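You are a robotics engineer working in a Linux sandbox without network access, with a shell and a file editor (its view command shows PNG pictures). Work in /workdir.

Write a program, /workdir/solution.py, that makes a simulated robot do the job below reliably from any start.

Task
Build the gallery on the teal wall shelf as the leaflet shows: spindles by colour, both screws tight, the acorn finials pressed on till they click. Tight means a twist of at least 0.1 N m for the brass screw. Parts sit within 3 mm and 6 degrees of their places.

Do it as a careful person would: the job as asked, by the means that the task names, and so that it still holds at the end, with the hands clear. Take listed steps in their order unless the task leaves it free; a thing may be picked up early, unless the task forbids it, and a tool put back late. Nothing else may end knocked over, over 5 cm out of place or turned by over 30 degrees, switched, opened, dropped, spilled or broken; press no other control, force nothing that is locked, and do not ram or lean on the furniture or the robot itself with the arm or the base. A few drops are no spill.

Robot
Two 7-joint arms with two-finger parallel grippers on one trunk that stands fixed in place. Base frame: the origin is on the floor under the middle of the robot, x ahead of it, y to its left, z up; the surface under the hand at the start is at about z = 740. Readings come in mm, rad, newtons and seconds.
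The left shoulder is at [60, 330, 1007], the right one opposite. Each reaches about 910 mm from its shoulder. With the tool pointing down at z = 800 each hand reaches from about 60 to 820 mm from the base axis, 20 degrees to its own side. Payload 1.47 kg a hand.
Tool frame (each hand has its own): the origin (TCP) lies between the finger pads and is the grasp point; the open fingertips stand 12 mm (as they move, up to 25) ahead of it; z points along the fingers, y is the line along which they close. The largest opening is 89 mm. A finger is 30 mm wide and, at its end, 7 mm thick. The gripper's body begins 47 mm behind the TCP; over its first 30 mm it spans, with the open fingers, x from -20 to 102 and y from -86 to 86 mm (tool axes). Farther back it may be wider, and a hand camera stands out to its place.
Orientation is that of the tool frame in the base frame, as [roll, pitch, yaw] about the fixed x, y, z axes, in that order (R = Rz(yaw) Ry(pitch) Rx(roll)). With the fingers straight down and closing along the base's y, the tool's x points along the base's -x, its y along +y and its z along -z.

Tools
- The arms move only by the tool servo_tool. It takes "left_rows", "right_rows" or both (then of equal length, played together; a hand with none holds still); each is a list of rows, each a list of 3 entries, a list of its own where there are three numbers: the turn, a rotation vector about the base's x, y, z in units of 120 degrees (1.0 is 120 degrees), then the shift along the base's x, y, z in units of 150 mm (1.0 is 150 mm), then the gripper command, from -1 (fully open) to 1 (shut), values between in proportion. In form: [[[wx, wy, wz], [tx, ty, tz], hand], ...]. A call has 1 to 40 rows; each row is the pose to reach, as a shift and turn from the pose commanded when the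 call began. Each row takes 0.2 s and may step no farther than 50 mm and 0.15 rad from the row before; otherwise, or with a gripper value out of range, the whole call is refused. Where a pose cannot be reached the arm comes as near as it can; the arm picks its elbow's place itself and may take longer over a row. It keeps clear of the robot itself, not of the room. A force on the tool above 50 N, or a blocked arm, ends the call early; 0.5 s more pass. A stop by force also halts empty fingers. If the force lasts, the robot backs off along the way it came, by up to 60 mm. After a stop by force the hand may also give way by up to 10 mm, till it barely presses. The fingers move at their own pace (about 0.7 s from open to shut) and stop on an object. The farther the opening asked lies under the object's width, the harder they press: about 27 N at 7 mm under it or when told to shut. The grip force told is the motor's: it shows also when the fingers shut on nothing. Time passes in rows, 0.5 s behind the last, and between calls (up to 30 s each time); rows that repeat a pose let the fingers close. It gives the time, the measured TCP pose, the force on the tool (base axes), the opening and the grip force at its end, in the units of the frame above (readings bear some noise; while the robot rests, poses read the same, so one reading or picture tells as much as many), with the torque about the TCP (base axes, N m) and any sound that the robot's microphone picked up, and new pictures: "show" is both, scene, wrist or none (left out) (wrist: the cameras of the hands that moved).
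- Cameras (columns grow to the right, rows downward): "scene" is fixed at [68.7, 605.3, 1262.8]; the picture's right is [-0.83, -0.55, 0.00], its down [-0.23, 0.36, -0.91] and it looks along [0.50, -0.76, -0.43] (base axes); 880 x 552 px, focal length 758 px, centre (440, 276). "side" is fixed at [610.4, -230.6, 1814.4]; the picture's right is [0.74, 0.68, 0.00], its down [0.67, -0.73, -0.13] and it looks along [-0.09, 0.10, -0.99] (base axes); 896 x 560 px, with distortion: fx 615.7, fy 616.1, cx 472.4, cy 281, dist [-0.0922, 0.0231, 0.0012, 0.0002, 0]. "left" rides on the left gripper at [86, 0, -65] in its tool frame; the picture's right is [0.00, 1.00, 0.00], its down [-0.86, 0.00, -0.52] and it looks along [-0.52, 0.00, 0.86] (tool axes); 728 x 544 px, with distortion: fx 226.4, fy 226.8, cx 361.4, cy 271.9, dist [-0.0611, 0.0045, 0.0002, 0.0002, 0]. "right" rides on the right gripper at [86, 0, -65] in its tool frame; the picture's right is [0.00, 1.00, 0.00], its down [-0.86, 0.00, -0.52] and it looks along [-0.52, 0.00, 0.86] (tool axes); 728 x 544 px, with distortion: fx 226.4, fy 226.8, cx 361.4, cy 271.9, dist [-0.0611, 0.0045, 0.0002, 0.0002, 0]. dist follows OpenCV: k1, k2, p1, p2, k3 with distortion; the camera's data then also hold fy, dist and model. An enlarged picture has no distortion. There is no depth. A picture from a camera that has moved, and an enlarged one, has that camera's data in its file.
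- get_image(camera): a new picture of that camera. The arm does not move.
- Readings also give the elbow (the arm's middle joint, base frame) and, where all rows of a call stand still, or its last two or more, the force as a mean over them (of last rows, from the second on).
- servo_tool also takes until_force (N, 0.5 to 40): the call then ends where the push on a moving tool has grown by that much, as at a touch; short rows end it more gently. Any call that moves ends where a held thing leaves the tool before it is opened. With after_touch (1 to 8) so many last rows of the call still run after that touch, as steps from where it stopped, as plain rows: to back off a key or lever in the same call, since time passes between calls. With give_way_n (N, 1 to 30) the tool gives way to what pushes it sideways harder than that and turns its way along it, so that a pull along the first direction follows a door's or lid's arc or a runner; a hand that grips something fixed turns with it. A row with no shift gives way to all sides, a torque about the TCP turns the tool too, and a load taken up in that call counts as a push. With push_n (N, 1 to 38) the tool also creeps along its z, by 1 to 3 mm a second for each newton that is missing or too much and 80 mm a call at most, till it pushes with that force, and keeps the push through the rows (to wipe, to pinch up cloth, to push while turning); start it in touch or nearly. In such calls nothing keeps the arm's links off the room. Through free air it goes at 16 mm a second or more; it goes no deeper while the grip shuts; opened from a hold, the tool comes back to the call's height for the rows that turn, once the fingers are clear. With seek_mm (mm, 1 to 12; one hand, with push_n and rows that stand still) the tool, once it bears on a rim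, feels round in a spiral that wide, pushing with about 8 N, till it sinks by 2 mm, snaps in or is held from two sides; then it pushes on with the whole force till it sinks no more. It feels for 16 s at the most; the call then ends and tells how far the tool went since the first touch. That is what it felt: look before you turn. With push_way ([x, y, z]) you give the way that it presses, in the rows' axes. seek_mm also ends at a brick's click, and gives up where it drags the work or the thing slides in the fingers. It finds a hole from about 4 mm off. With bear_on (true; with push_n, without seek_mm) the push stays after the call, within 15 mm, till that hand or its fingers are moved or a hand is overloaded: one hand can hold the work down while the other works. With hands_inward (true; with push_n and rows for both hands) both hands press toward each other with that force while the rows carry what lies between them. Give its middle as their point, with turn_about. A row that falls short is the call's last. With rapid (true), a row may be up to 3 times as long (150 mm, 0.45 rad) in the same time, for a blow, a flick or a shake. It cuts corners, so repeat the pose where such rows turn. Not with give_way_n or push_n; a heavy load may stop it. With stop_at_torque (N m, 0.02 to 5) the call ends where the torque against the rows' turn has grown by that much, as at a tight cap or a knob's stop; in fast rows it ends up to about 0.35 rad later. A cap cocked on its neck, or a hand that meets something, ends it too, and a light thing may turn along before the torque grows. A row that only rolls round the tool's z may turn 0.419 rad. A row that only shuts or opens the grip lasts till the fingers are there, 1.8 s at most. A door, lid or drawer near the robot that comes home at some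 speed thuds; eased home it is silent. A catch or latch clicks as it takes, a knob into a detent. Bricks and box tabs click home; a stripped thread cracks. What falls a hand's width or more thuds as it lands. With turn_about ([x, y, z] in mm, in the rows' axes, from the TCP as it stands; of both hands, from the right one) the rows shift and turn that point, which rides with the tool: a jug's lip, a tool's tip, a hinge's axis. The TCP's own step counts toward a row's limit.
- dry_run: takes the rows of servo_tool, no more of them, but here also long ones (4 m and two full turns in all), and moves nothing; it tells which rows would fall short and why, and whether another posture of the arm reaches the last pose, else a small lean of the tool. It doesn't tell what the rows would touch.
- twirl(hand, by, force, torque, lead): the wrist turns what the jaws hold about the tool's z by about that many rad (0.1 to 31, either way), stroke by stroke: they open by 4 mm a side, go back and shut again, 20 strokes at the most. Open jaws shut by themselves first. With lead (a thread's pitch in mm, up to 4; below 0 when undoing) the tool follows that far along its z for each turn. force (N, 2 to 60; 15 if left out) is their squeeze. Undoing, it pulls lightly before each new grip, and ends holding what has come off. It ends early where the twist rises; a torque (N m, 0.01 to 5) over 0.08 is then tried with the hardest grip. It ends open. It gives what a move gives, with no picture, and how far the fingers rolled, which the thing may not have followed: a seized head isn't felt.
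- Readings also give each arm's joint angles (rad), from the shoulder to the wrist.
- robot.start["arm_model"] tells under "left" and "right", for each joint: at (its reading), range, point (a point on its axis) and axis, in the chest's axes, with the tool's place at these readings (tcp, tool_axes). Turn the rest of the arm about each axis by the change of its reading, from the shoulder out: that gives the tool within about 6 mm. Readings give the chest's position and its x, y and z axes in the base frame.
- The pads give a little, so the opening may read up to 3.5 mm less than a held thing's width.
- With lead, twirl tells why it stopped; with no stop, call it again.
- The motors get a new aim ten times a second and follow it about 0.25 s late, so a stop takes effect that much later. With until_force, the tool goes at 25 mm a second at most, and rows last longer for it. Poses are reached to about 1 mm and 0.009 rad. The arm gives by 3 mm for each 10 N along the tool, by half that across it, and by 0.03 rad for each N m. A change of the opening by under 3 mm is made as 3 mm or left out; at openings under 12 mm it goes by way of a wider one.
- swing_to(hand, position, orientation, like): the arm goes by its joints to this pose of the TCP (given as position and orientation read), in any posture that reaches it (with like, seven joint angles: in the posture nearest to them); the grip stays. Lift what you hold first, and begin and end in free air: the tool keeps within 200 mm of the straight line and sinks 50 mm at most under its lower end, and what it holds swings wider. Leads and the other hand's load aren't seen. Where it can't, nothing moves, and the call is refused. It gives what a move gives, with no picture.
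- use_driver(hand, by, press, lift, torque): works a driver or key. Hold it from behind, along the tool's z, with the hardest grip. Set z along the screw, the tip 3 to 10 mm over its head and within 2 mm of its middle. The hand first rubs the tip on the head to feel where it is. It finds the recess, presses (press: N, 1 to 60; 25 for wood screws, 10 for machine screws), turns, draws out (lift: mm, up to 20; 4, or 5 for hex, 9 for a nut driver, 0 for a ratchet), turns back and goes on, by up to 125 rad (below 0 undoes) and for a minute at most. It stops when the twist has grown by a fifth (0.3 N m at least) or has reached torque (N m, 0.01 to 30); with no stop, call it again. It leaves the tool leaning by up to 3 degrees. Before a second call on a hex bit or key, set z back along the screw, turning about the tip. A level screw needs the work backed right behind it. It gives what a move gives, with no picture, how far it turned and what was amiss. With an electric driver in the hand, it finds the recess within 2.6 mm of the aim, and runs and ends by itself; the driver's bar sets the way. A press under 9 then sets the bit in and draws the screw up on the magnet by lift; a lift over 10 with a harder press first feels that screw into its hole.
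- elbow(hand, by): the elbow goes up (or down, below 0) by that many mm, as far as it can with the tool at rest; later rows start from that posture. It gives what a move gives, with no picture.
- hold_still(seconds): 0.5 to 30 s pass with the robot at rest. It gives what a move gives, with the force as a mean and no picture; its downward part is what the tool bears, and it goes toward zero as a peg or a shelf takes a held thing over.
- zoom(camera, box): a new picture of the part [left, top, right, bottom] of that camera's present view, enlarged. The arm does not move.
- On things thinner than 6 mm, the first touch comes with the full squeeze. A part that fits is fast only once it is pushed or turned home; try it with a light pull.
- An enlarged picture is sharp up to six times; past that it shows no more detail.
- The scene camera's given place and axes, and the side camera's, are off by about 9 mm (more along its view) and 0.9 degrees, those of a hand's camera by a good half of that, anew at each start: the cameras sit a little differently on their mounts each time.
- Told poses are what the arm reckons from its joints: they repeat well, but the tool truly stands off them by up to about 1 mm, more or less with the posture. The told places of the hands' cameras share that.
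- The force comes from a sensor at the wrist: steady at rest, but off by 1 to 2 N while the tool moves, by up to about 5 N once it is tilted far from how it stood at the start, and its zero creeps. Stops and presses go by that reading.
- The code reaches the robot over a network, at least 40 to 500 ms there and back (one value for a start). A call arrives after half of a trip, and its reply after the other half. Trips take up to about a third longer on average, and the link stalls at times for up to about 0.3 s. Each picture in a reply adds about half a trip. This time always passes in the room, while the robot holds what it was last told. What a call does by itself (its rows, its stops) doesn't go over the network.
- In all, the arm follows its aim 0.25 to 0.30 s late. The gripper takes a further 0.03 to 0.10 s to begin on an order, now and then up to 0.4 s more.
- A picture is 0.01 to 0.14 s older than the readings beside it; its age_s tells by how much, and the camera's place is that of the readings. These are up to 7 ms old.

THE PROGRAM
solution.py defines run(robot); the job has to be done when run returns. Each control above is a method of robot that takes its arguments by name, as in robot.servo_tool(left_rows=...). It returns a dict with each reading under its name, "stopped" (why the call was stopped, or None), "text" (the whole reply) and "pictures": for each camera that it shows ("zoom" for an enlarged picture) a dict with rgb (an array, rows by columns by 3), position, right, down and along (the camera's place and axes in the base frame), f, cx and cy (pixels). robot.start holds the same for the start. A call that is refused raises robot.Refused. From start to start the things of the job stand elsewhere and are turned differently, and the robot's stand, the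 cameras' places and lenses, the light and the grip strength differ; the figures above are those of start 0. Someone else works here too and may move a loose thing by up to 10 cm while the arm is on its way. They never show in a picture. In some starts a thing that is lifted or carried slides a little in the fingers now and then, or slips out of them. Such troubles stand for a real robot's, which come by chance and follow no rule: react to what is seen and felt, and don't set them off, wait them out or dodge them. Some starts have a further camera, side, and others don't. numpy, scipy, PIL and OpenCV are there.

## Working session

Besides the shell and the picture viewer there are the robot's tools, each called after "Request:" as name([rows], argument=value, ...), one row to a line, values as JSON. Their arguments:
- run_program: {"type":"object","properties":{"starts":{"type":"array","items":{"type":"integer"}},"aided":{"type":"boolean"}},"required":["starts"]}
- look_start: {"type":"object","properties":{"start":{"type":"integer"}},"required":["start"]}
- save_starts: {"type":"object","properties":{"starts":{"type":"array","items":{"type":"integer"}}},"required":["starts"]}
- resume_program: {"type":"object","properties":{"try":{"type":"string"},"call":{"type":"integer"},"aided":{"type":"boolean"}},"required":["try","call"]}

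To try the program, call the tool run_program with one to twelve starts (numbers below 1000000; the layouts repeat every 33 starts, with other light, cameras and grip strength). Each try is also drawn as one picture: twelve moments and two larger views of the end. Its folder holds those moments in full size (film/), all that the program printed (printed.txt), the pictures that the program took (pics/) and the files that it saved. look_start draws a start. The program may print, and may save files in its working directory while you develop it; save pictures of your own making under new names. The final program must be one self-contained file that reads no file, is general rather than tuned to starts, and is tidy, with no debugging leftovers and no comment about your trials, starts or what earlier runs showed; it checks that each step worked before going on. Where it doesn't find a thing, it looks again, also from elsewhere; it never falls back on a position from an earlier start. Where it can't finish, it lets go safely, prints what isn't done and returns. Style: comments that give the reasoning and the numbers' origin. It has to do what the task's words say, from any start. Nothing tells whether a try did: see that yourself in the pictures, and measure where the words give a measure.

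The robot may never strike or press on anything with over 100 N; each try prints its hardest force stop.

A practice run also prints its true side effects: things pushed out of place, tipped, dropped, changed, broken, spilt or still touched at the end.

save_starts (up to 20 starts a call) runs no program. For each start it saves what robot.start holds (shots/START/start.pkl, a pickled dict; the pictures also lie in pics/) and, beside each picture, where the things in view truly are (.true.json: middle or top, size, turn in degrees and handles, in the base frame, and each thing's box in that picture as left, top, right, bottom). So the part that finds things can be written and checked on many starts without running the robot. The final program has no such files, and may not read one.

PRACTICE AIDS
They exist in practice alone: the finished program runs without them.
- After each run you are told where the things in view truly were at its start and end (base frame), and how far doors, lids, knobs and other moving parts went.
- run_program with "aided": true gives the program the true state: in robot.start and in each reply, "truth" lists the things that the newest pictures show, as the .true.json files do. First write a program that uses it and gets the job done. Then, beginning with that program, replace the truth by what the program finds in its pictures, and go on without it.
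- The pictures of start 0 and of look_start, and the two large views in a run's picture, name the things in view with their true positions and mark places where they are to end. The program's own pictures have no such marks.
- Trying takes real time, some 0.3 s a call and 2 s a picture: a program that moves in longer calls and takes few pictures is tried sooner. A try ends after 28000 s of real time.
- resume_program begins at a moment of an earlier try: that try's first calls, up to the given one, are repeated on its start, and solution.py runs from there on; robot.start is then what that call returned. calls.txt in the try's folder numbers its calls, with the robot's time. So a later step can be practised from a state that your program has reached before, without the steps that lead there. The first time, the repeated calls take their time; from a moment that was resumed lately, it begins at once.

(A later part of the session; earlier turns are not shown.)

View /workdir/runs/002_start0/z0.png

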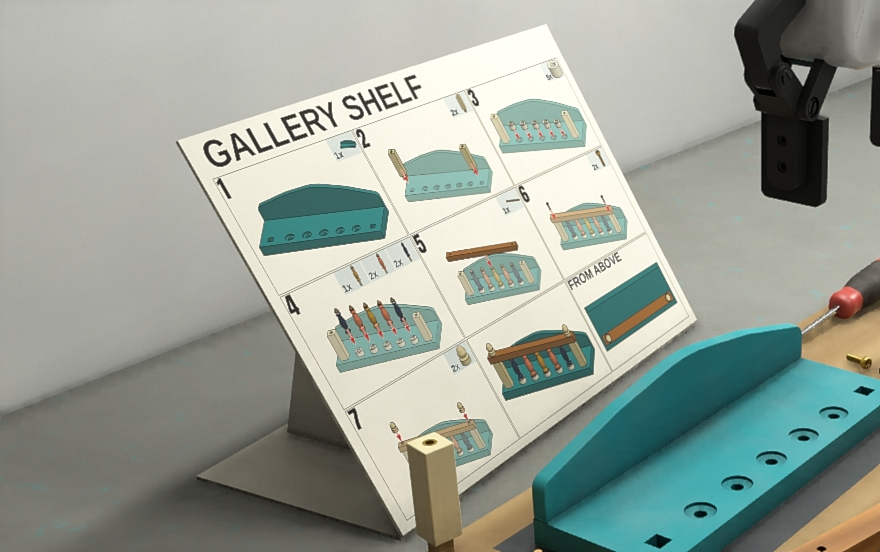

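View /workdir/runs/002_start0/z1.png

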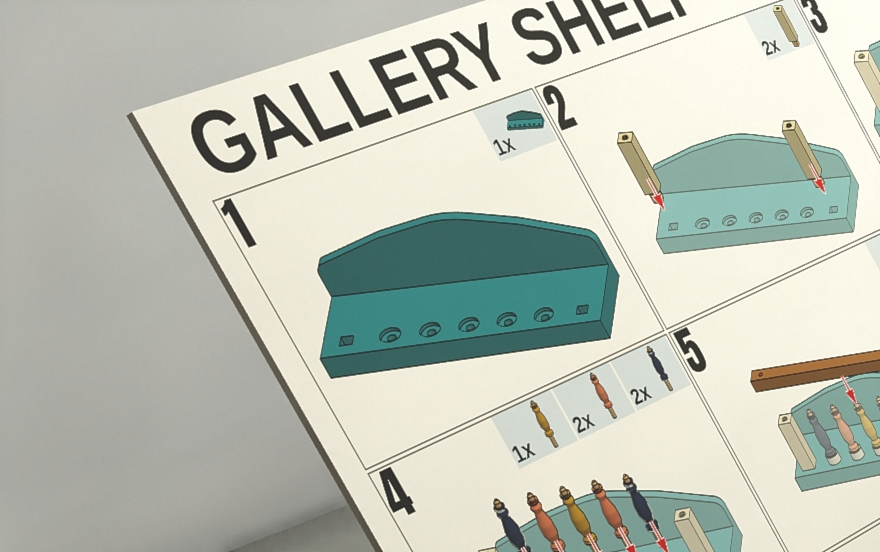

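View /workdir/runs/002_start0/z3.png

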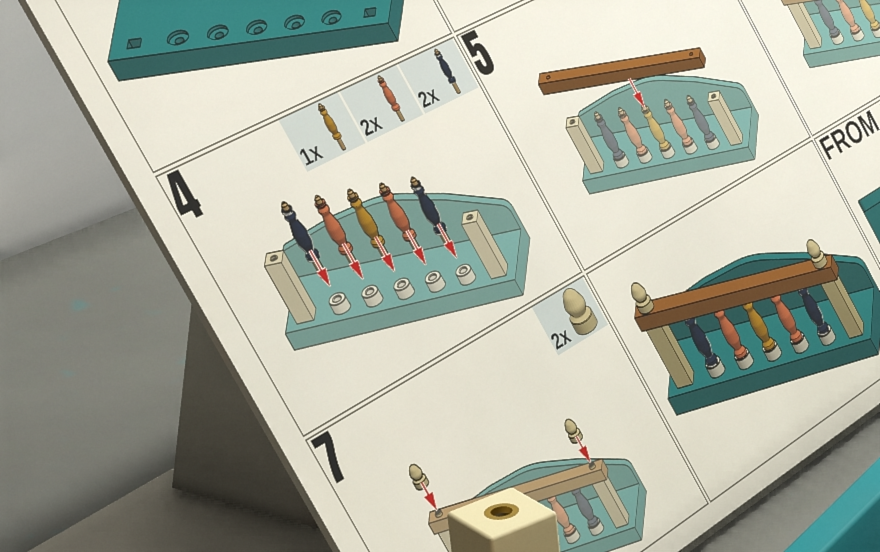

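View /workdir/runs/002_start0/z4.png

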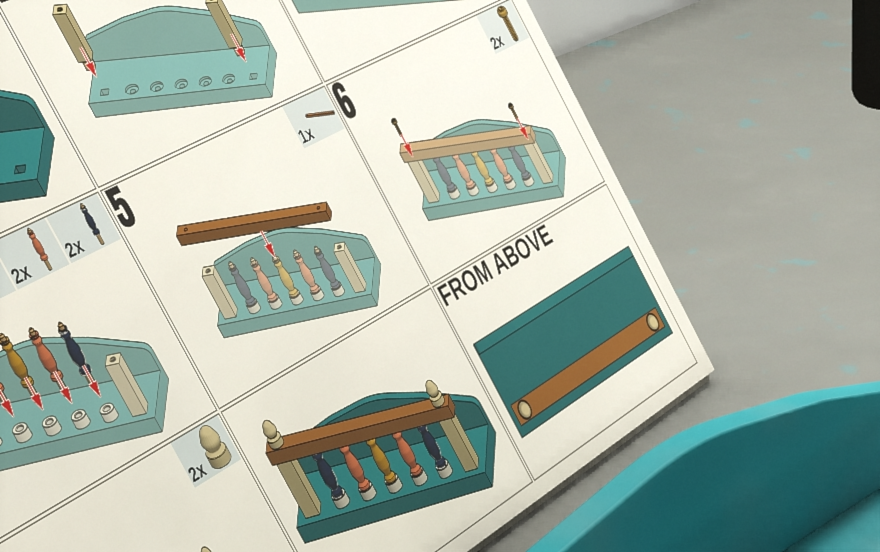

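View /workdir/runs/002_start0/z6.png

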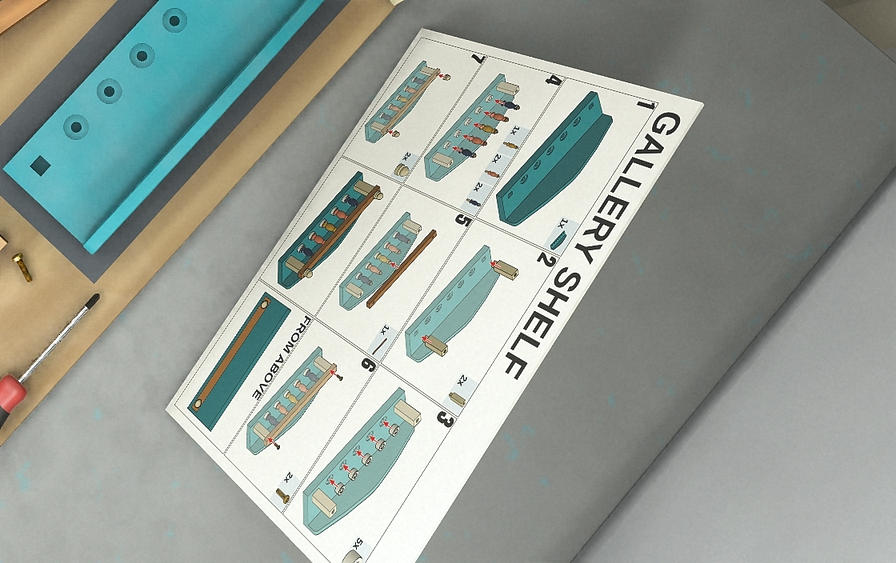

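View /workdir/runs/002_start0/z7.png

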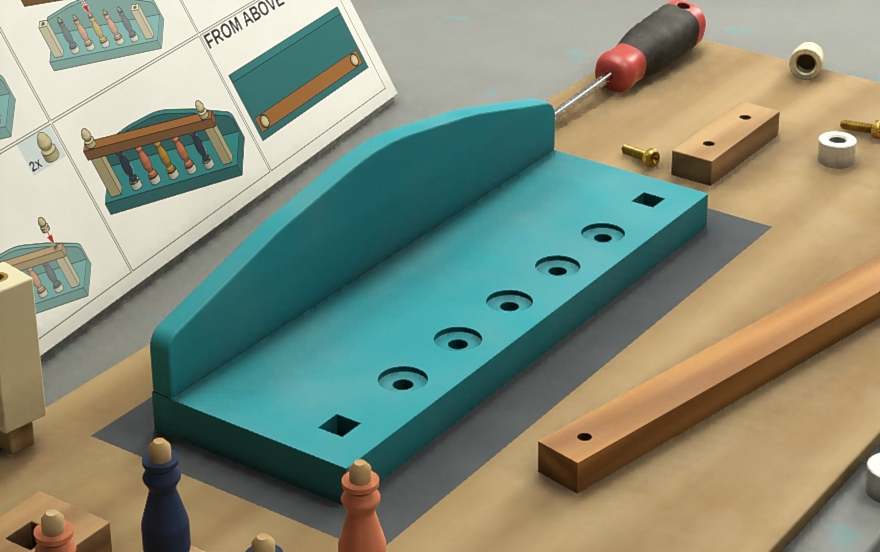

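View /workdir/runs/002_start0/z8.png

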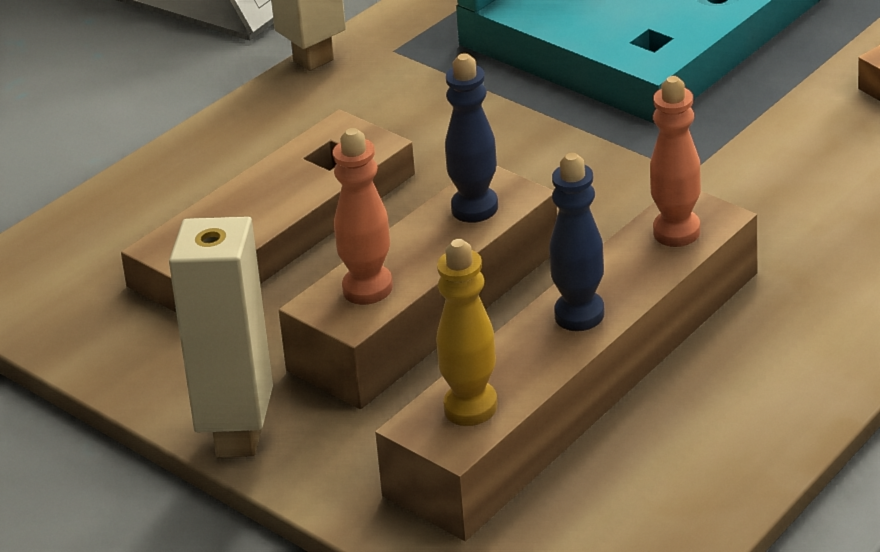

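View /workdir/runs/002_start0/z9.png

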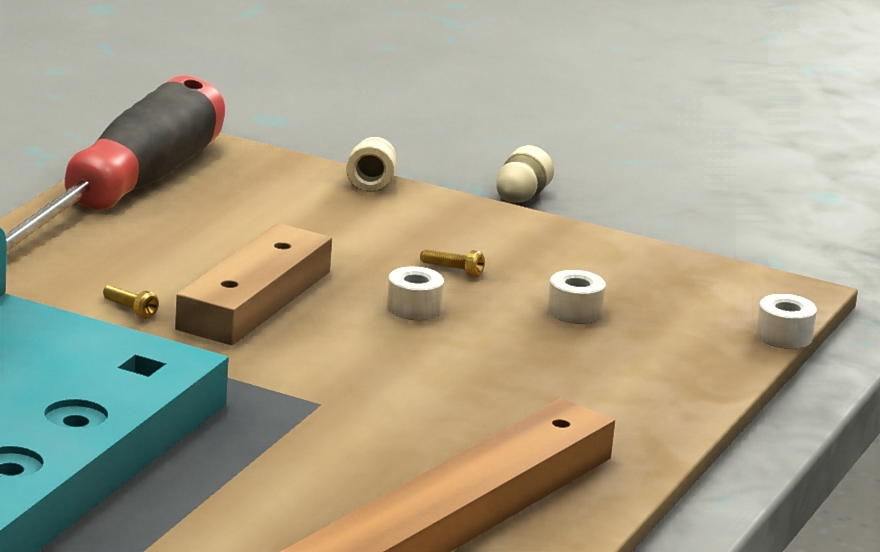

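```bash
cd /workdir; cat > mont.py <<'E'
import sys,pickle,numpy as np
from PIL import Image, ImageDraw
def mont(ims,cols,out,scale=1.0,labels=None):
    ims=[Image.fromarray(i) if isinstance(i,np.ndarray) else i for i in ims]
    ims=[i.resize((int(i.width*scale),int(i.height*scale)),Image.LANCZOS) for i in ims]
    w=max(i.width for i in ims);h=max(i.height for i in ims)
    rows=(len(ims)+cols-1)//cols
    M=Image.new('RGB',(w*cols,h*rows))
    for k,i in enumerate(ims):
        M.paste(i,(w*(k%cols),h*(k//cols)))
        if labels: ImageDraw.Draw(M).text((w*(k%cols)+3,h*(k//cols)+3),str(labels[k]),fill=(255,0,255))
    M.save(out)
E
python3 -c "
import pickle,json
from mont import *
S=[pickle.load(open(f'shots/{i}/start.pkl','rb')) for i in range(20)]
for i,s in enumerate(S): print(i,list(s['pictures']),s['left_position'],s['right_position'],s['chest position'],s['pictures']['scene']['position'],s['pictures']['scene']['f'], s['pictures']['side']['position'] if 'side' in s['pictures'] else '')
mont([s['pictures']['scene']['rgb'] for s in S[1:7]],2,'pics/m1.png',1,list(range(1,7)))
mont([s['pictures']['scene']['rgb'] for s in S[7:13]],2,'pics/m2.png',1,list(range(7,13)))
print(json.load(open('shots/0/pics/000_side.true.json')))
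"
```

```text
0 ['scene', 'right', 'left', 'side'] [385.3, 70.9, 1080.9] [382.7, -259.7, 1094.1] [-0.2, 0.0, 1007.0] [  68.7  605.3 1262.8] 758.3 [ 610.4 -230.6 1814.4]
1 ['scene', 'right', 'left', 'side'] [323.8, 631.0, 1041.4] [448.5, -113.2, 1017.3] [0.1, 0.0, 1007.2] [   83.3 -1133.7  1169.7] 758.3 [ 363.9  463.2 1875. ]
2 ['scene', 'right', 'left', 'side'] [545.0, 304.9, 999.7] [440.9, -140.4, 1035.2] [0.1, 0.1, 1006.9] [ 172.4 -797.7 1082.4] 708.3 [ 249.2 -204.3 2133.2]
3 ['scene', 'right', 'left', 'side'] [408.1, 279.6, 1040.7] [383.2, -79.7, 1059.6] [-0.2, -0.2, 1006.7] [  91.8 -740.8 1254.2] 636.8 [ 324.1  -89.8 1848.6]
4 ['scene', 'right', 'left', 'side'] [371.1, 277.9, 1101.1] [369.9, -127.9, 1102.3] [0.2, -0.1, 1007.0] [ 337.3  821.4 1205.6] 717.3 [ 422.1  283.4 1776.3]
5 ['scene', 'right', 'left', 'side'] [436.3, 152.9, 1057.8] [432.9, -163.9, 1004.0] [-0.0, -0.0, 1007.1] [ 100.4  662.7 1203.8] 758.3 [ 153.2 -325.9 1761. ]
6 ['scene', 'right', 'left', 'side'] [399.2, 233.5, 1054.7] [374.3, -115.6, 1099.7] [0.0, 0.0, 1007.1] [ 544.2  878.5 1181.7] 697.2 [ 383.7  169.7 1789.3]
7 ['scene', 'right', 'left', 'side'] [378.3, 100.8, 1099.5] [560.3, -258.7, 1005.9] [-0.0, -0.0, 1007.1] [ 161.1 -958.  1164.7] 730.2 [ 340.1 -415.5 1806.4]
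8 ['scene', 'right', 'left', 'side'] [433.0, 231.4, 1049.1] [384.0, -73.5, 1106.8] [-0.0, 0.1, 1007.0] [   26.2 -1121.6  1226.3] 758.3 [ 617.5  111.8 1848.2]
9 ['scene', 'right', 'left', 'side'] [433.0, 312.2, 998.3] [452.6, -93.9, 1040.8] [-0.0, 0.0, 1007.0] [ 123.9 -771.1 1079. ] 732.1 [ 368.4 -135.1 1829.3]
10 ['scene', 'right', 'left', 'side'] [450.3, 106.2, 1027.4] [388.2, -252.2, 1081.3] [-0.1, -0.1, 1007.0] [   9.7  623.2 1189.4] 758.3 [ 397.8  197.7 1801.8]
11 ['scene', 'right', 'left', 'side'] [378.5, 98.1, 1068.6] [451.5, -285.1, 1030.7] [-0.1, -0.1, 1007.0] [   -7.5 -1070.1  1427.4] 758.3 [ 524.8 -370.5 1772.2]
12 ['scene', 'right', 'left', 'side'] [432.8, 165.6, 1058.5] [428.5, -176.1, 1057.7] [0.1, -0.1, 1006.9] [ 335.  -854.7 1206.2] 604.1 [ 684.4   28.8 1813. ]
13 ['scene', 'right', 'left', 'side'] [427.7, 177.2, 1075.4] [426.5, -179.8, 1029.0] [-0.1, -0.1, 1007.1] [ 260.8  733.  1176.3] 758.2 [ 331.6 -241.1 1798.7]
14 ['scene', 'right', 'left', 'side'] [389.8, 37.2, 1046.6] [438.1, -359.7, 1077.6] [-0.0, 0.0, 1007.0] [  64.8  609.9 1293.2] 758.3 [ 305.1   98.6 1801.7]
15 ['scene', 'right', 'left', 'side'] [430.7, 169.8, 1011.5] [413.3, -206.9, 1028.1] [-0.0, -0.0, 1007.1] [ 346.5 -896.3 1244.5] 628.8 [ 770.6 -167.6 1786.2]
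16 ['scene', 'right', 'left', 'side'] [450.5, 105.6, 1037.0] [468.4, -229.5, 997.9] [-0.0, 0.0, 1007.0] [ 117.3  967.3 1104.4] 758.3 [ 878.  -253.2 1757.1]
17 ['scene', 'right', 'left', 'side'] [399.9, 232.5, 1089.0] [380.2, -93.9, 1104.7] [-0.0, -0.1, 1007.2] [ 248.3 -827.  1186.4] 659.5 [ 344.1  -92.5 1821. ]
18 ['scene', 'right', 'left', 'side'] [399.7, 542.0, 1088.3] [295.8, -654.0, 1055.1] [-0.1, 0.1, 1006.9] [  290.8 -1102.5  1190. ] 758.3 [ 312.2 -216.5 2005.3]
19 ['scene', 'right', 'left', 'side'] [405.5, 223.1, 1034.1] [360.2, -153.5, 1101.5] [-0.1, 0.1, 1007.0] [ 218.1 -857.3 1063.3] 716.8 [ 663.3 -272.1 1793.9]
{'time_s': 0.0, 'things': [{'name': 'china ferrule', 'centre': [351.0, -122.0, 747.0], 'size': [22.0, 21.0, 14.0], 'yaw': 119.0, 'tilt': 0, 'foot_top_z': [740.0, 754.0], 'box': [397, 212, 411, 225]}, {'name': 'blue spindle', 'centre': [465.0, 167.0, 796.0], 'size': [18.0, 18.0, 91.0], 'yaw': -90.0, 'tilt': 0, 'foot_top_z': [751.0, 842.0], 'box': [557, 125, 572, 145]}, {'name': 'china ferrule', 'centre': [458.0, -439.0, 756.0], 'size': [22.0, 21.0, 14.0], 'yaw': -36.0, 'tilt': 0, 'foot_top_z': [749.0, 763.0], 'box': [312, 388, 328, 401]}, {'name': 'orange spindle', 'centre': [535.0, 197.0, 796.0], 'size': [18.0, 18.0, 91.0], 'yaw': -90.0, 'tilt': 0, 'foot_top_z': [751.0, 842.0], 'box': [599, 139, 615, 159]}, {'name': 'china ferrule', 'centre': [513.0, -405.0, 756.0], 'size': [22.0, 21.0, 14.0], 'yaw': -167.0, 'tilt': 0, 'foot_top_z': [749.0, 763.0], 'box': [350, 395, 365, 409]}, {'name': 'yellow spindle', 'centre': [465.0, 222.0, 796.0], 'size': [18.0, 18.0, 91.0], 'yaw': -90.0, 'tilt': 0, 'foot_top_z': [751.0, 842.0], 'box': [578, 102, 593, 124]}, {'name': 'china ferrule', 'centre': [380.0, -465.0, 756.0], 'size': [22.0, 21.0, 14.0], 'yaw': 88.0, 'tilt':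 0, 'foot_top_z': [749.0, 763.0], 'box': [270, 368, 285, 381]}, {'name': 'orange spindle', 'centre': [465.0, 112.0, 796.0], 'size': [18.0, 18.0, 91.0], 'yaw': -90.0, 'tilt': 0, 'foot_top_z': [751.0, 842.0], 'box': [537, 147, 550, 167]}, {'name': 'china ferrule', 'centre': [360.0, -224.0, 752.0], 'size': [22.0, 21.0, 14.0], 'yaw': -40.0, 'tilt': 30, 'foot_top_z': [738.0, 765.0], 'box': [360, 256, 374, 271]}, {'name': 'blue spindle', 'centre': [535.0, 142.0, 796.0], 'size': [18.0, 18.0, 91.0], 'yaw': -90.0, 'tilt': 0, 'foot_top_z': [751.0, 842.0], 'box': [578, 162, 594, 181]}, {'name': 'oak gallery rail', 'centre': [440.0, -183.0, 757.0], 'size': [304.0, 24.0, 16.0], 'yaw': 78.0, 'tilt': 0, 'foot_top_z': [749.0, 765.0], 'box': [339, 221, 492, 335]}, {'name': 'square post', 'centre': [539.0, 256.0, 791.0], 'size': [22.0, 22.0, 85.0], 'yaw': -53.0, 'tilt': 0, 'foot_top_z': [749.0, 834.0], 'box': [618, 113, 642, 142]}, {'name': 'square post', 'centre': [688.0, 76.0, 791.0], 'size': [22.0, 22.0, 85.0], 'yaw': 80.0, 'tilt': 0, 'foot_top_z': [749.0, 834.0], 'box': [615, 248, 643, 273]}, {'name': 'brass screw', 'centre': [609.0, -340.0, 753.0], 'size': [11.0, 11.0, 27.0], 'yaw': -83.0, 'tilt': 83, 'foot_top_z': [745.0, 761.0], 'box': [418, 405, 430, 421]}, {'name': 'acorn finial', 'centre': [532.0, -553.0, 750.0], 'size': [21.0, 20.0, 29.0], 'yaw': -176.0, 'tilt': 95, 'foot_top_z': [734.0, 765.0], 'box': [296, 467, 314, 486]}, {'name': 'brass screw', 'centre': [518.0, -449.0, 753.0], 'size': [11.0, 11.0, 27.0], 'yaw': -68.0, 'tilt': 83, 'foot_top_z': [745.0, 761.0], 'box': [334, 416, 348, 429]}]}
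```

View /workdir/pics/m1.png

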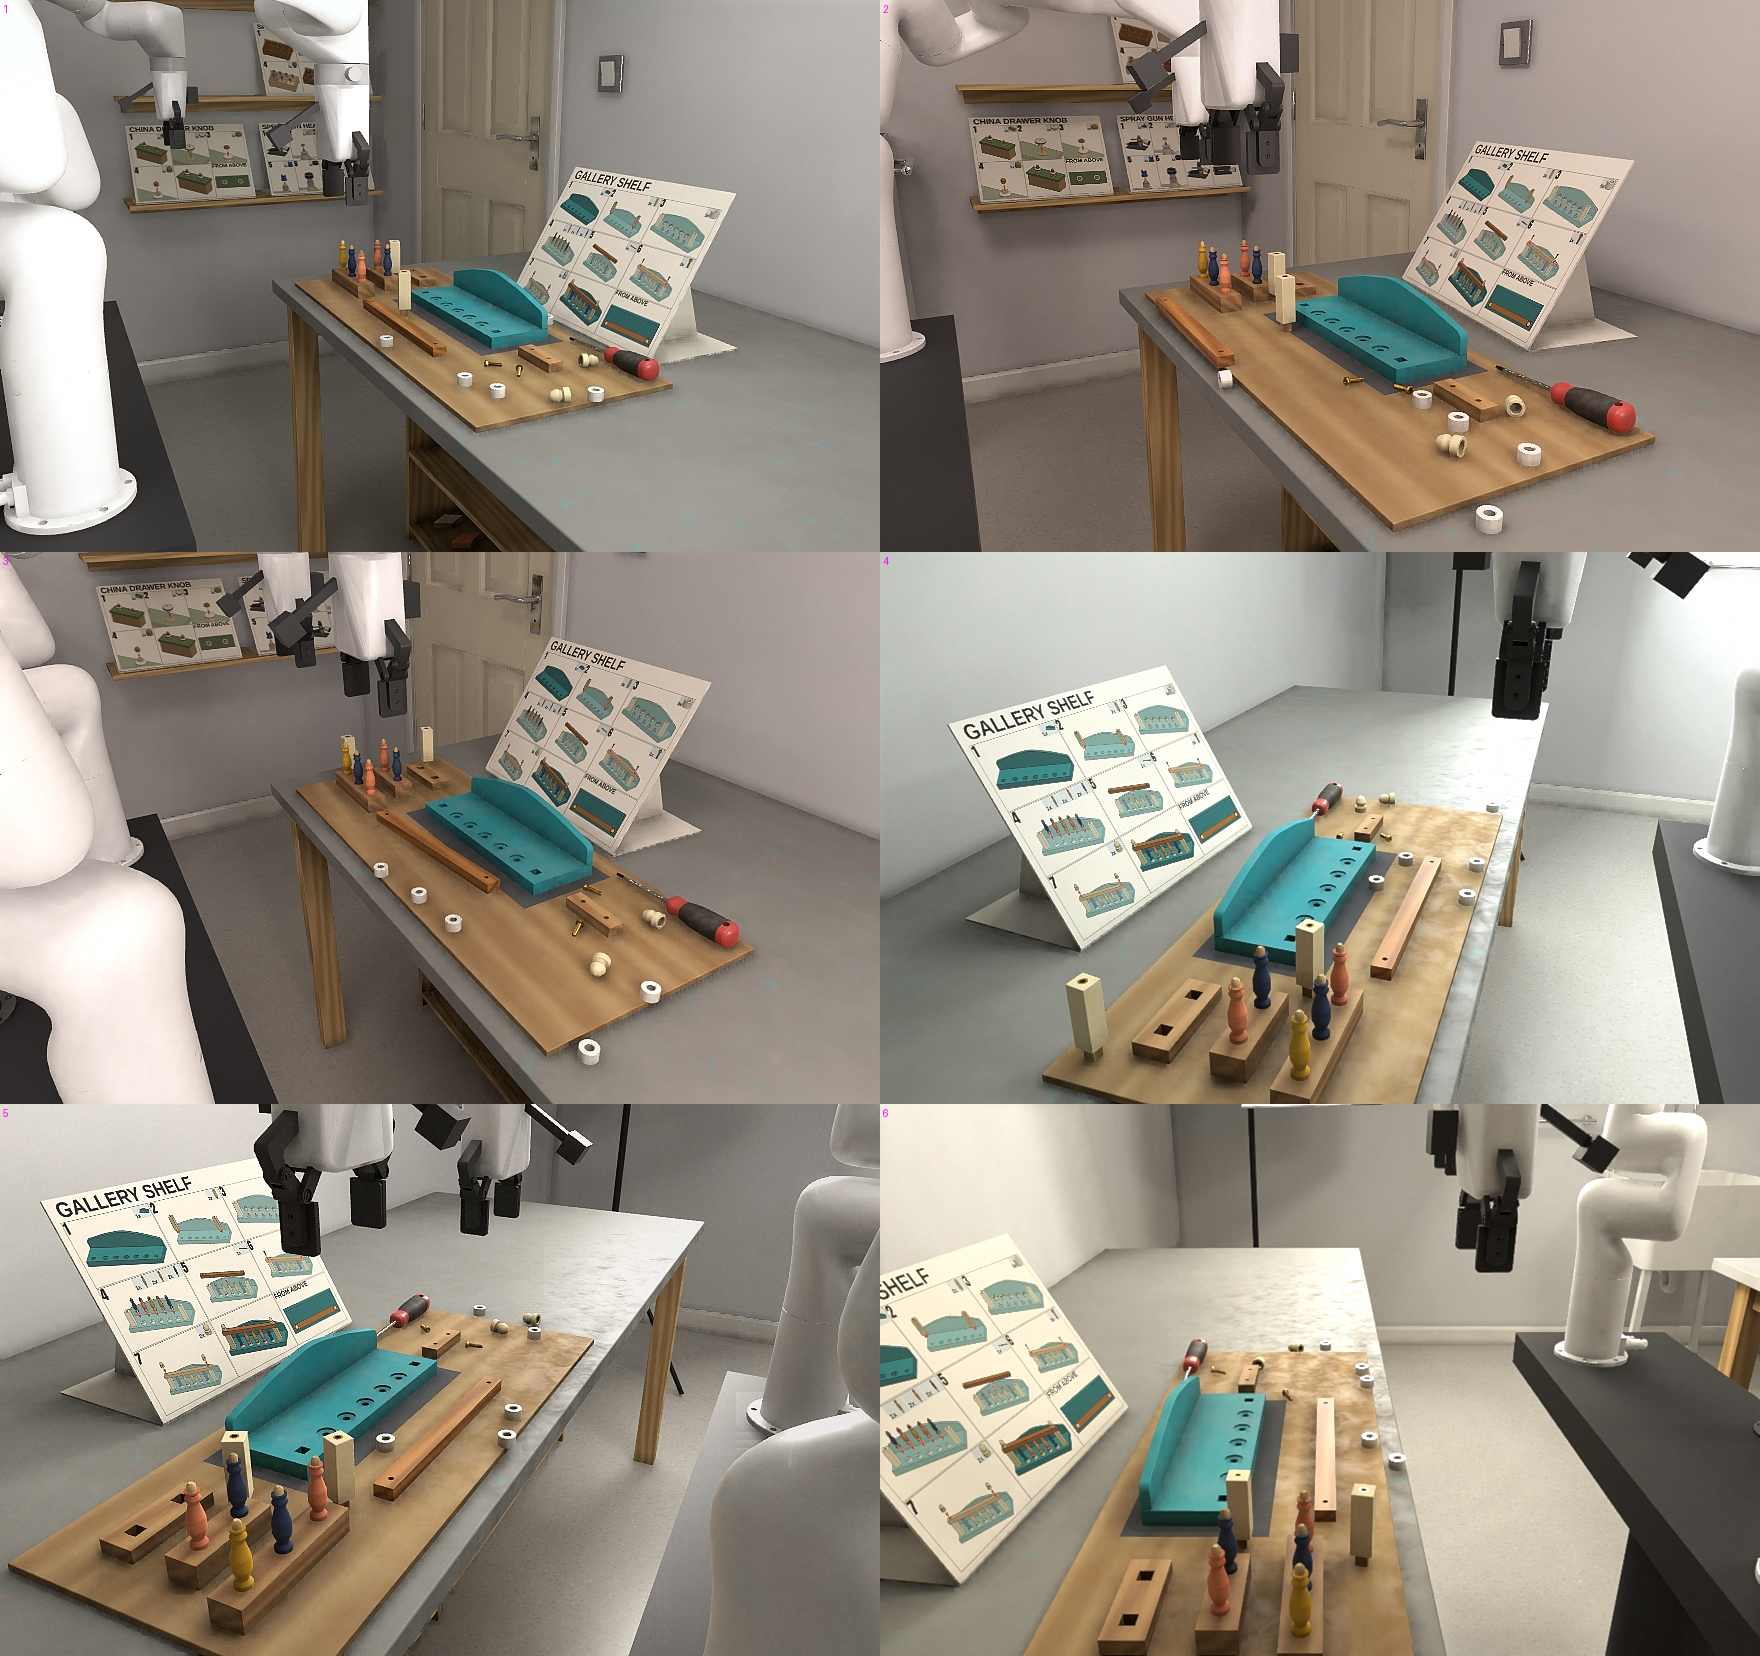

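```bash
cd /workdir; cat > tr.py <<'E'
import json,glob
def truth(i):
    T={}
    for f in glob.glob(f'/workdir/shots/{i}/pics/*.true.json'):
        for t in json.load(open(f))['things']:
            T[(t['name'],tuple(t.get('centre',t.get('top'))))]=t
    return sorted(T.values(),key=lambda t:(t['name'],t['centre'][1]))
E
python3 -c "
from tr import *
for i in range(20):
    T=truth(i)
    print('==',i,len(T))
    from itertools import groupby
    for n,g in groupby(T,lambda t:t['name']):
        print('  ',n[:9],' '.join('(%d,%d,%d y%d t%d)'%(*t['centre'],t['yaw'],t['tilt']) for t in g))
"
```

```text
== 0 16
   acorn fin (532,-553,750 y-176 t95)
   blue spin (535,142,796 y-90 t0) (465,167,796 y-90 t0)
   brass scr (518,-449,753 y-68 t83) (609,-340,753 y-83 t83)
   china fer (380,-465,756 y88 t0) (458,-439,756 y-36 t0) (513,-405,756 y-167 t0) (360,-224,752 y-40 t30) (351,-122,747 y119 t0)
   oak galle (440,-183,757 y78 t0)
   orange sp (465,112,796 y-90 t0) (535,197,796 y-90 t0)
   square po (688,76,791 y80 t0) (539,256,791 y-53 t0)
   yellow sp (465,222,796 y-90 t0)
== 1 16
   acorn fin (659,-360,759 y-113 t95)
   blue spin (685,292,796 y-90 t0) (615,317,796 y-90 t0)
   brass scr (666,-250,753 y-61 t83) (647,-207,753 y43 t83)
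   china fer (711,-374,756 y144 t0) (596,-304,756 y-143 t0) (575,-248,756 y139 t0) (847,-62,756 y-176 t0) (539,-44,756 y21 t0)
   oak galle (595,22,757 y-90 t0)
   orange sp (615,262,796 y-90 t0) (685,347,796 y-90 t0)
   square po (633,92,791 y-108 t0) (728,354,791 y164 t0)
   yellow sp (615,372,796 y-90 t0)
== 2 16
   acorn fin (586,-303,759 y-156 t95)
   blue spin (635,292,796 y-90 t0) (565,317,796 y-90 t0)
   brass scr (631,-158,753 y37 t83) (592,-109,753 y69 t83)
   china fer (547,-408,747 y6 t0) (644,-354,756 y-155 t0) (628,-266,756 y-175 t0) (628,-201,756 y-155 t0) (454,-25,750 y82 t90)
   oak galle (473,168,757 y-91 t0)
   orange sp (565,262,796 y-90 t0) (635,347,796 y-90 t0)
   square po (603,110,791 y5 t0) (655,255,791 y-173 t0)
   yellow sp (565,372,796 y-90 t0)
== 3 16
   acorn fin (549,-312,759 y-60 t95)
   blue spin (585,292,796 y-90 t0) (515,317,796 y-90 t0)
   brass scr (582,-235,753 y-85 t83) (664,-176,753 y-2 t83)
   china fer (458,-398,747 y12 t0) (571,-373,756 y161 t0) (448,-144,756 y-2 t0) (441,-61,756 y-88 t0) (425,31,756 y83 t0)
   oak galle (526,52,757 y97 t0)
   orange sp (515,262,796 y-90 t0) (585,347,796 y-90 t0)
   square po (700,382,791 y77 t0) (550,448,782 y-178 t0)
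   yellow sp (515,372,796 y-90 t0)
== 4 16
   acorn fin (626,-363,759 y105 t95)
   blue spin (585,292,796 y-90 t0) (515,317,796 y-90 t0)
   brass scr (588,-206,753 y-110 t83) (658,-188,753 y-18 t83)
   china fer (443,-415,747 y-4 t0) (434,-142,756 y-98 t0) (536,-127,756 y178 t0) (557,-37,756 y-27 t0) (432,-36,756 y126 t0)
   oak galle (495,22,757 y-90 t0)
   orange sp (515,262,796 y-90 t0) (585,347,796 y-90 t0)
   square po (559,226,791 y167 t0) (718,386,791 y82 t0)
   yellow sp (515,372,796 y-90 t0)
== 5 16
   acorn fin (492,-512,750 y83 t95)
   blue spin (535,192,796 y-90 t0) (465,217,796 y-90 t0)
   brass scr (628,-381,753 y-107 t83) (526,-350,753 y-90 t83)
   china fer (587,-515,747 y121 t0) (458,-435,756 y-54 t0) (390,-162,756 y30 t0) (372,-94,756 y-166 t0) (495,-19,756 y-24 t0)
   oak galle (445,-78,757 y-90 t0)
   orange sp (465,162,796 y-90 t0) (535,247,796 y-90 t0)
   square po (474,110,791 y68 t0) (565,155,791 y-61 t0)
   yellow sp (465,272,796 y-90 t0)
== 6 16
   acorn fin (603,-346,750 y51 t95)
   blue spin (635,342,796 y-90 t0) (565,367,796 y-90 t0)
   brass scr (726,-219,753 y100 t83) (604,-115,753 y-180 t83)
   china fer (546,-365,747 y-174 t0) (484,-219,756 y113 t0) (478,-164,756 y-163 t0) (486,41,756 y-83 t0) (453,84,747 y-60 t0)
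   oak galle (545,72,757 y-90 t0)
   orange sp (565,312,796 y-90 t0) (635,397,796 y-90 t0)
   square po (632,268,791 y-92 t0) (508,296,791 y168 t0)
   yellow sp (565,422,796 y-90 t0)
== 7 16
   acorn fin (640,-479,759 y170 t95)
   blue spin (635,142,796 y-90 t0) (565,167,796 y-90 t0)
   brass scr (722,-424,753 y-37 t83) (728,-352,753 y-85 t83)
   china fer (670,-563,747 y108 t0) (482,-503,756 y-170 t0) (500,-420,756 y141 t0) (524,-302,756 y-138 t0) (795,-204,756 y-53 t0)
   oak galle (561,-96,757 y-104 t0)
   orange sp (565,112,796 y-90 t0) (635,197,796 y-90 t0)
   square po (500,133,791 y44 t0) (718,297,782 y45 t0)
   yellow sp (565,222,796 y-90 t0)
== 8 16
   acorn fin (562,-368,759 y4 t95)
   blue spin (585,292,796 y-90 t0) (515,317,796 y-90 t0)
   brass scr (653,-267,753 y-76 t83) (567,-154,753 y99 t83)
   china fer (640,-324,756 y173 t0) (507,-257,756 y-15 t0) (406,-227,750 y-87 t90) (538,-115,756 y-134 t0) (422,-111,756 y-103 t0)
   oak galle (502,74,757 y-96 t0)
   orange sp (515,262,796 y-90 t0) (585,347,796 y-90 t0)
   square po (683,397,791 y84 t0) (486,453,782 y71 t0)
   yellow sp (515,372,796 y-90 t0)
== 9 16
   acorn fin (605,-263,763 y-90 t0)
   blue spin (585,342,796 y-90 t0) (515,367,796 y-90 t0)
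   brass scr (620,-198,762 y-90 t0) (764,-161,744 y-157 t83)
   china fer (444,-336,752 y37 t43) (534,-298,756 y-140 t0) (673,-191,756 y130 t0) (514,-15,756 y134 t0) (556,63,756 y77 t0)
   oak galle (473,86,757 y-90 t0)
   orange sp (515,312,796 y-90 t0) (585,397,796 y-90 t0)
   square po (632,288,791 y-136 t0) (553,459,791 y13 t0)
   yellow sp (515,422,796 y-90 t0)
== 10 16
   acorn fin (660,-384,759 y-131 t95)
   blue spin (635,192,796 y-90 t0) (565,217,796 y-90 t0)
   brass scr (608,-293,753 y-31 t83) (592,-250,753 y168 t83)
   china fer (568,-512,747 y141 t0) (643,-508,747 y128 t0) (498,-485,752 y123 t38) (479,-416,756 y-128 t0) (586,-74,756 y48 t0)
   oak galle (545,-78,757 y-90 t0)
   orange sp (565,162,796 y-90 t0) (635,247,796 y-90 t0)
   square po (633,139,791 y-121 t0) (675,353,782 y-33 t0)
   yellow sp (565,272,796 y-90 t0)
== 11 16
   acorn fin (531,-398,759 y-147 t95)
   blue spin (585,142,796 y-90 t0) (515,167,796 y-90 t0)
   brass scr (664,-383,753 y-33 t83) (568,-341,753 y-95 t83)
   china fer (536,-488,756 y-152 t0) (410,-436,750 y-97 t90) (582,-377,756 y-108 t0) (401,-376,747 y-19 t0) (766,-223,747 y54 t0)
   oak galle (477,-167,757 y116 t0)
   orange sp (515,112,796 y-90 t0) (585,197,796 y-90 t0)
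   square po (761,70,782 y-15 t0) (530,267,791 y174 t0)
   yellow sp (515,222,796 y-90 t0)
== 12 16
   acorn fin (639,-359,759 y-177 t95)
   blue spin (635,242,796 y-90 t0) (565,267,796 y-90 t0)
   brass scr (670,-298,762 y-90 t0) (616,-247,753 y86 t83)
   china fer (637,-459,747 y167 t0) (470,-435,752 y49 t35) (482,-324,756 y167 t0) (711,-246,756 y-148 t0) (814,-60,747 y-118 t0)
   oak galle (547,-62,757 y-65 t0)
   orange sp (565,212,796 y-90 t0) (635,297,796 y-90 t0)
   square po (773,291,791 y41 t0) (495,333,791 y-60 t0)
   yellow sp (565,322,796 y-90 t0)
== 13 16
   acorn fin (598,-520,750 y-101 t94)
   blue spin (585,192,796 y-90 t0) (515,217,796 y-90 t0)
   brass scr (620,-348,762 y-90 t0) (578,-268,753 y173 t82)
   china fer (555,-454,756 y159 t0) (557,-356,756 y77 t0) (650,-273,756 y22 t0) (470,-147,756 y-20 t0) (408,-53,747 y61 t0)
   oak galle (517,-37,757 y93 t0)
   orange sp (515,162,796 y-90 t0) (585,247,796 y-90 t0)
   square po (731,145,791 y-28 t0) (679,342,782 y43 t0)
   yellow sp (515,272,796 y-90 t0)
== 14 16
   acorn fin (543,-449,759 y-173 t95)
   blue spin (585,192,796 y-90 t0) (515,217,796 y-90 t0)
   brass scr (651,-385,753 y18 t83) (546,-313,753 y-118 t83)
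   china fer (462,-516,747 y132 t0) (434,-418,756 y138 t0) (514,-389,756 y-10 t0) (421,-281,756 y65 t0) (430,-150,756 y-123 t0)
   oak galle (491,-37,757 y95 t0)
   orange sp (515,162,796 y-90 t0) (585,247,796 y-90 t0)
   square po (765,-125,782 y156 t0) (619,310,791 y140 t0)
   yellow sp (515,272,796 y-90 t0)
== 15 16
   acorn fin (587,-406,759 y88 t95)
   blue spin (585,242,796 y-90 t0) (515,267,796 y-90 t0)
   brass scr (656,-304,753 y19 t83) (541,-286,753 y-116 t83)
   china fer (580,-462,747 y9 t0) (640,-456,747 y51 t0) (474,-319,756 y-81 t0) (429,-250,756 y-169 t0) (566,-218,756 y93 t0)
   oak galle (489,16,757 y-103 t0)
   orange sp (515,212,796 y-90 t0) (585,297,796 y-90 t0)
   square po (802,214,751 y-142 t90) (721,265,791 y-62 t0)
   yellow sp (515,322,796 y-90 t0)
== 16 16
   acorn fin (563,-452,759 y110 t95)
   blue spin (585,142,796 y-90 t0) (515,167,796 y-90 t0)
   brass scr (679,-400,753 y79 t83) (669,-352,753 y-29 t83)
   china fer (616,-567,747 y144 t0) (583,-346,756 y57 t0) (537,-260,756 y60 t0) (439,-217,756 y-71 t0) (540,-120,756 y176 t0)
   oak galle (495,-128,757 y-90 t0)
   orange sp (515,112,796 y-90 t0) (585,197,796 y-90 t0)
   square po (404,62,782 y4 t0) (625,185,791 y65 t0)
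   yellow sp (515,222,796 y-90 t0)
== 17 16
   acorn fin (549,-411,750 y146 t95)
   blue spin (585,292,796 y-90 t0) (515,317,796 y-90 t0)
   brass scr (546,-294,753 y3 t83) (668,-228,753 y72 t83)
   china fer (421,-359,756 y-155 t0) (654,-269,756 y173 t0) (403,-153,747 y-99 t0) (731,-119,756 y-64 t0) (730,8,756 y-166 t0)
   oak galle (482,16,757 y-91 t0)
   orange sp (515,262,796 y-90 t0) (585,347,796 y-90 t0)
   square po (433,143,791 y70 t0) (553,415,791 y130 t0)
   yellow sp (515,372,796 y-90 t0)
== 18 16
   acorn fin (696,-565,750 y111 t95)
   blue spin (685,142,796 y-90 t0) (615,167,796 y-90 t0)
   brass scr (755,-417,753 y8 t82) (755,-374,753 y-109 t82)
   china fer (655,-480,756 y26 t0) (638,-407,756 y-93 t0) (629,-344,756 y151 t0) (535,-205,756 y89 t0) (529,-152,756 y101 t0)
   oak galle (618,-145,757 y88 t0)
   orange sp (615,112,796 y-90 t0) (685,197,796 y-90 t0)
   square po (790,68,791 y-155 t0) (580,170,791 y-5 t0)
   yellow sp (615,222,796 y-90 t0)
== 19 16
   acorn fin (477,-320,759 y-134 t95)
   blue spin (535,242,796 y-90 t0) (465,267,796 y-90 t0)
   brass scr (570,-298,762 y-90 t0) (632,-218,753 y-19 t83)
   china fer (573,-436,752 y-154 t37) (464,-276,756 y14 t0) (518,-266,756 y86 t0) (433,-176,756 y29 t0) (486,-114,756 y8 t0)
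   oak galle (421,61,757 y91 t0)
   orange sp (465,212,796 y-90 t0) (535,297,796 y-90 t0)
   square po (634,384,782 y151 t0) (456,399,782 y161 t0)
   yellow sp (465,322,796 y-90 t0)
```

```bash
cd /workdir; python3 -c "
import cv2,scipy,numpy,sys; print(cv2.__version__,scipy.__version__,numpy.__version__,sys.version)"; pip list 2>/dev/null | head -30
cat > ortho.py <<'E'
import numpy as np,cv2
def project(p,P):
    P=np.asarray(P,float);d=P-np.asarray(p['position'])
    z=d@np.asarray(p['along']);x=d@np.asarray(p['right'])/z;y=d@np.asarray(p['down'])/z
    if p.get('dist') is not None:
        k1,k2,p1,p2,k3=p['dist'];r2=x*x+y*y;g=1+k1*r2+k2*r2*r2+k3*r2**3
        x,y=x*g+2*p1*x*y+p2*(r2+2*x*x),y*g+p1*(r2+2*y*y)+2*p2*x*y
    return np.stack([p['f']*x+p['cx'],p.get('fy',p['f'])*y+p['cy']],-1)
def ortho(p,x0,x1,y0,y1,z,res):
    xs=np.arange(x1,x0,-res);ys=np.arange(y1,y0,-res)
    X,Y=np.meshgrid(xs,ys,indexing='ij')
    uv=project(p,np.stack([X,Y,np.full_like(X,z)],-1)).astype(np.float32)
    return cv2.remap(p['rgb'],uv[...,0],uv[...,1],cv2.INTER_CUBIC)
E
python3 -c "
import pickle
from mont import *;from ortho import *;from tr import *
ims=[]
for i in range(20):
    s=pickle.load(open(f'shots/{i}/start.pkl','rb'))
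    c=[t for t in truth(i) if t['name'].startswith('yellow')][0]['centre']
    ims.append(ortho(s['pictures']['side'],c[0]-170,c[0]+380,c[1]-880,c[1]+180,755,1.65))
mont(ims[:12],3,'pics/m1.png',1,list(range(12)))
mont(ims[12:],3,'pics/m2.png',1,list(range(12,20)))
"
```

```text
4.12.0 1.16.1 2.3.5 3.13.15 (main, Aug  5 2026, 12:25:43) [GCC 15.3.0]
```

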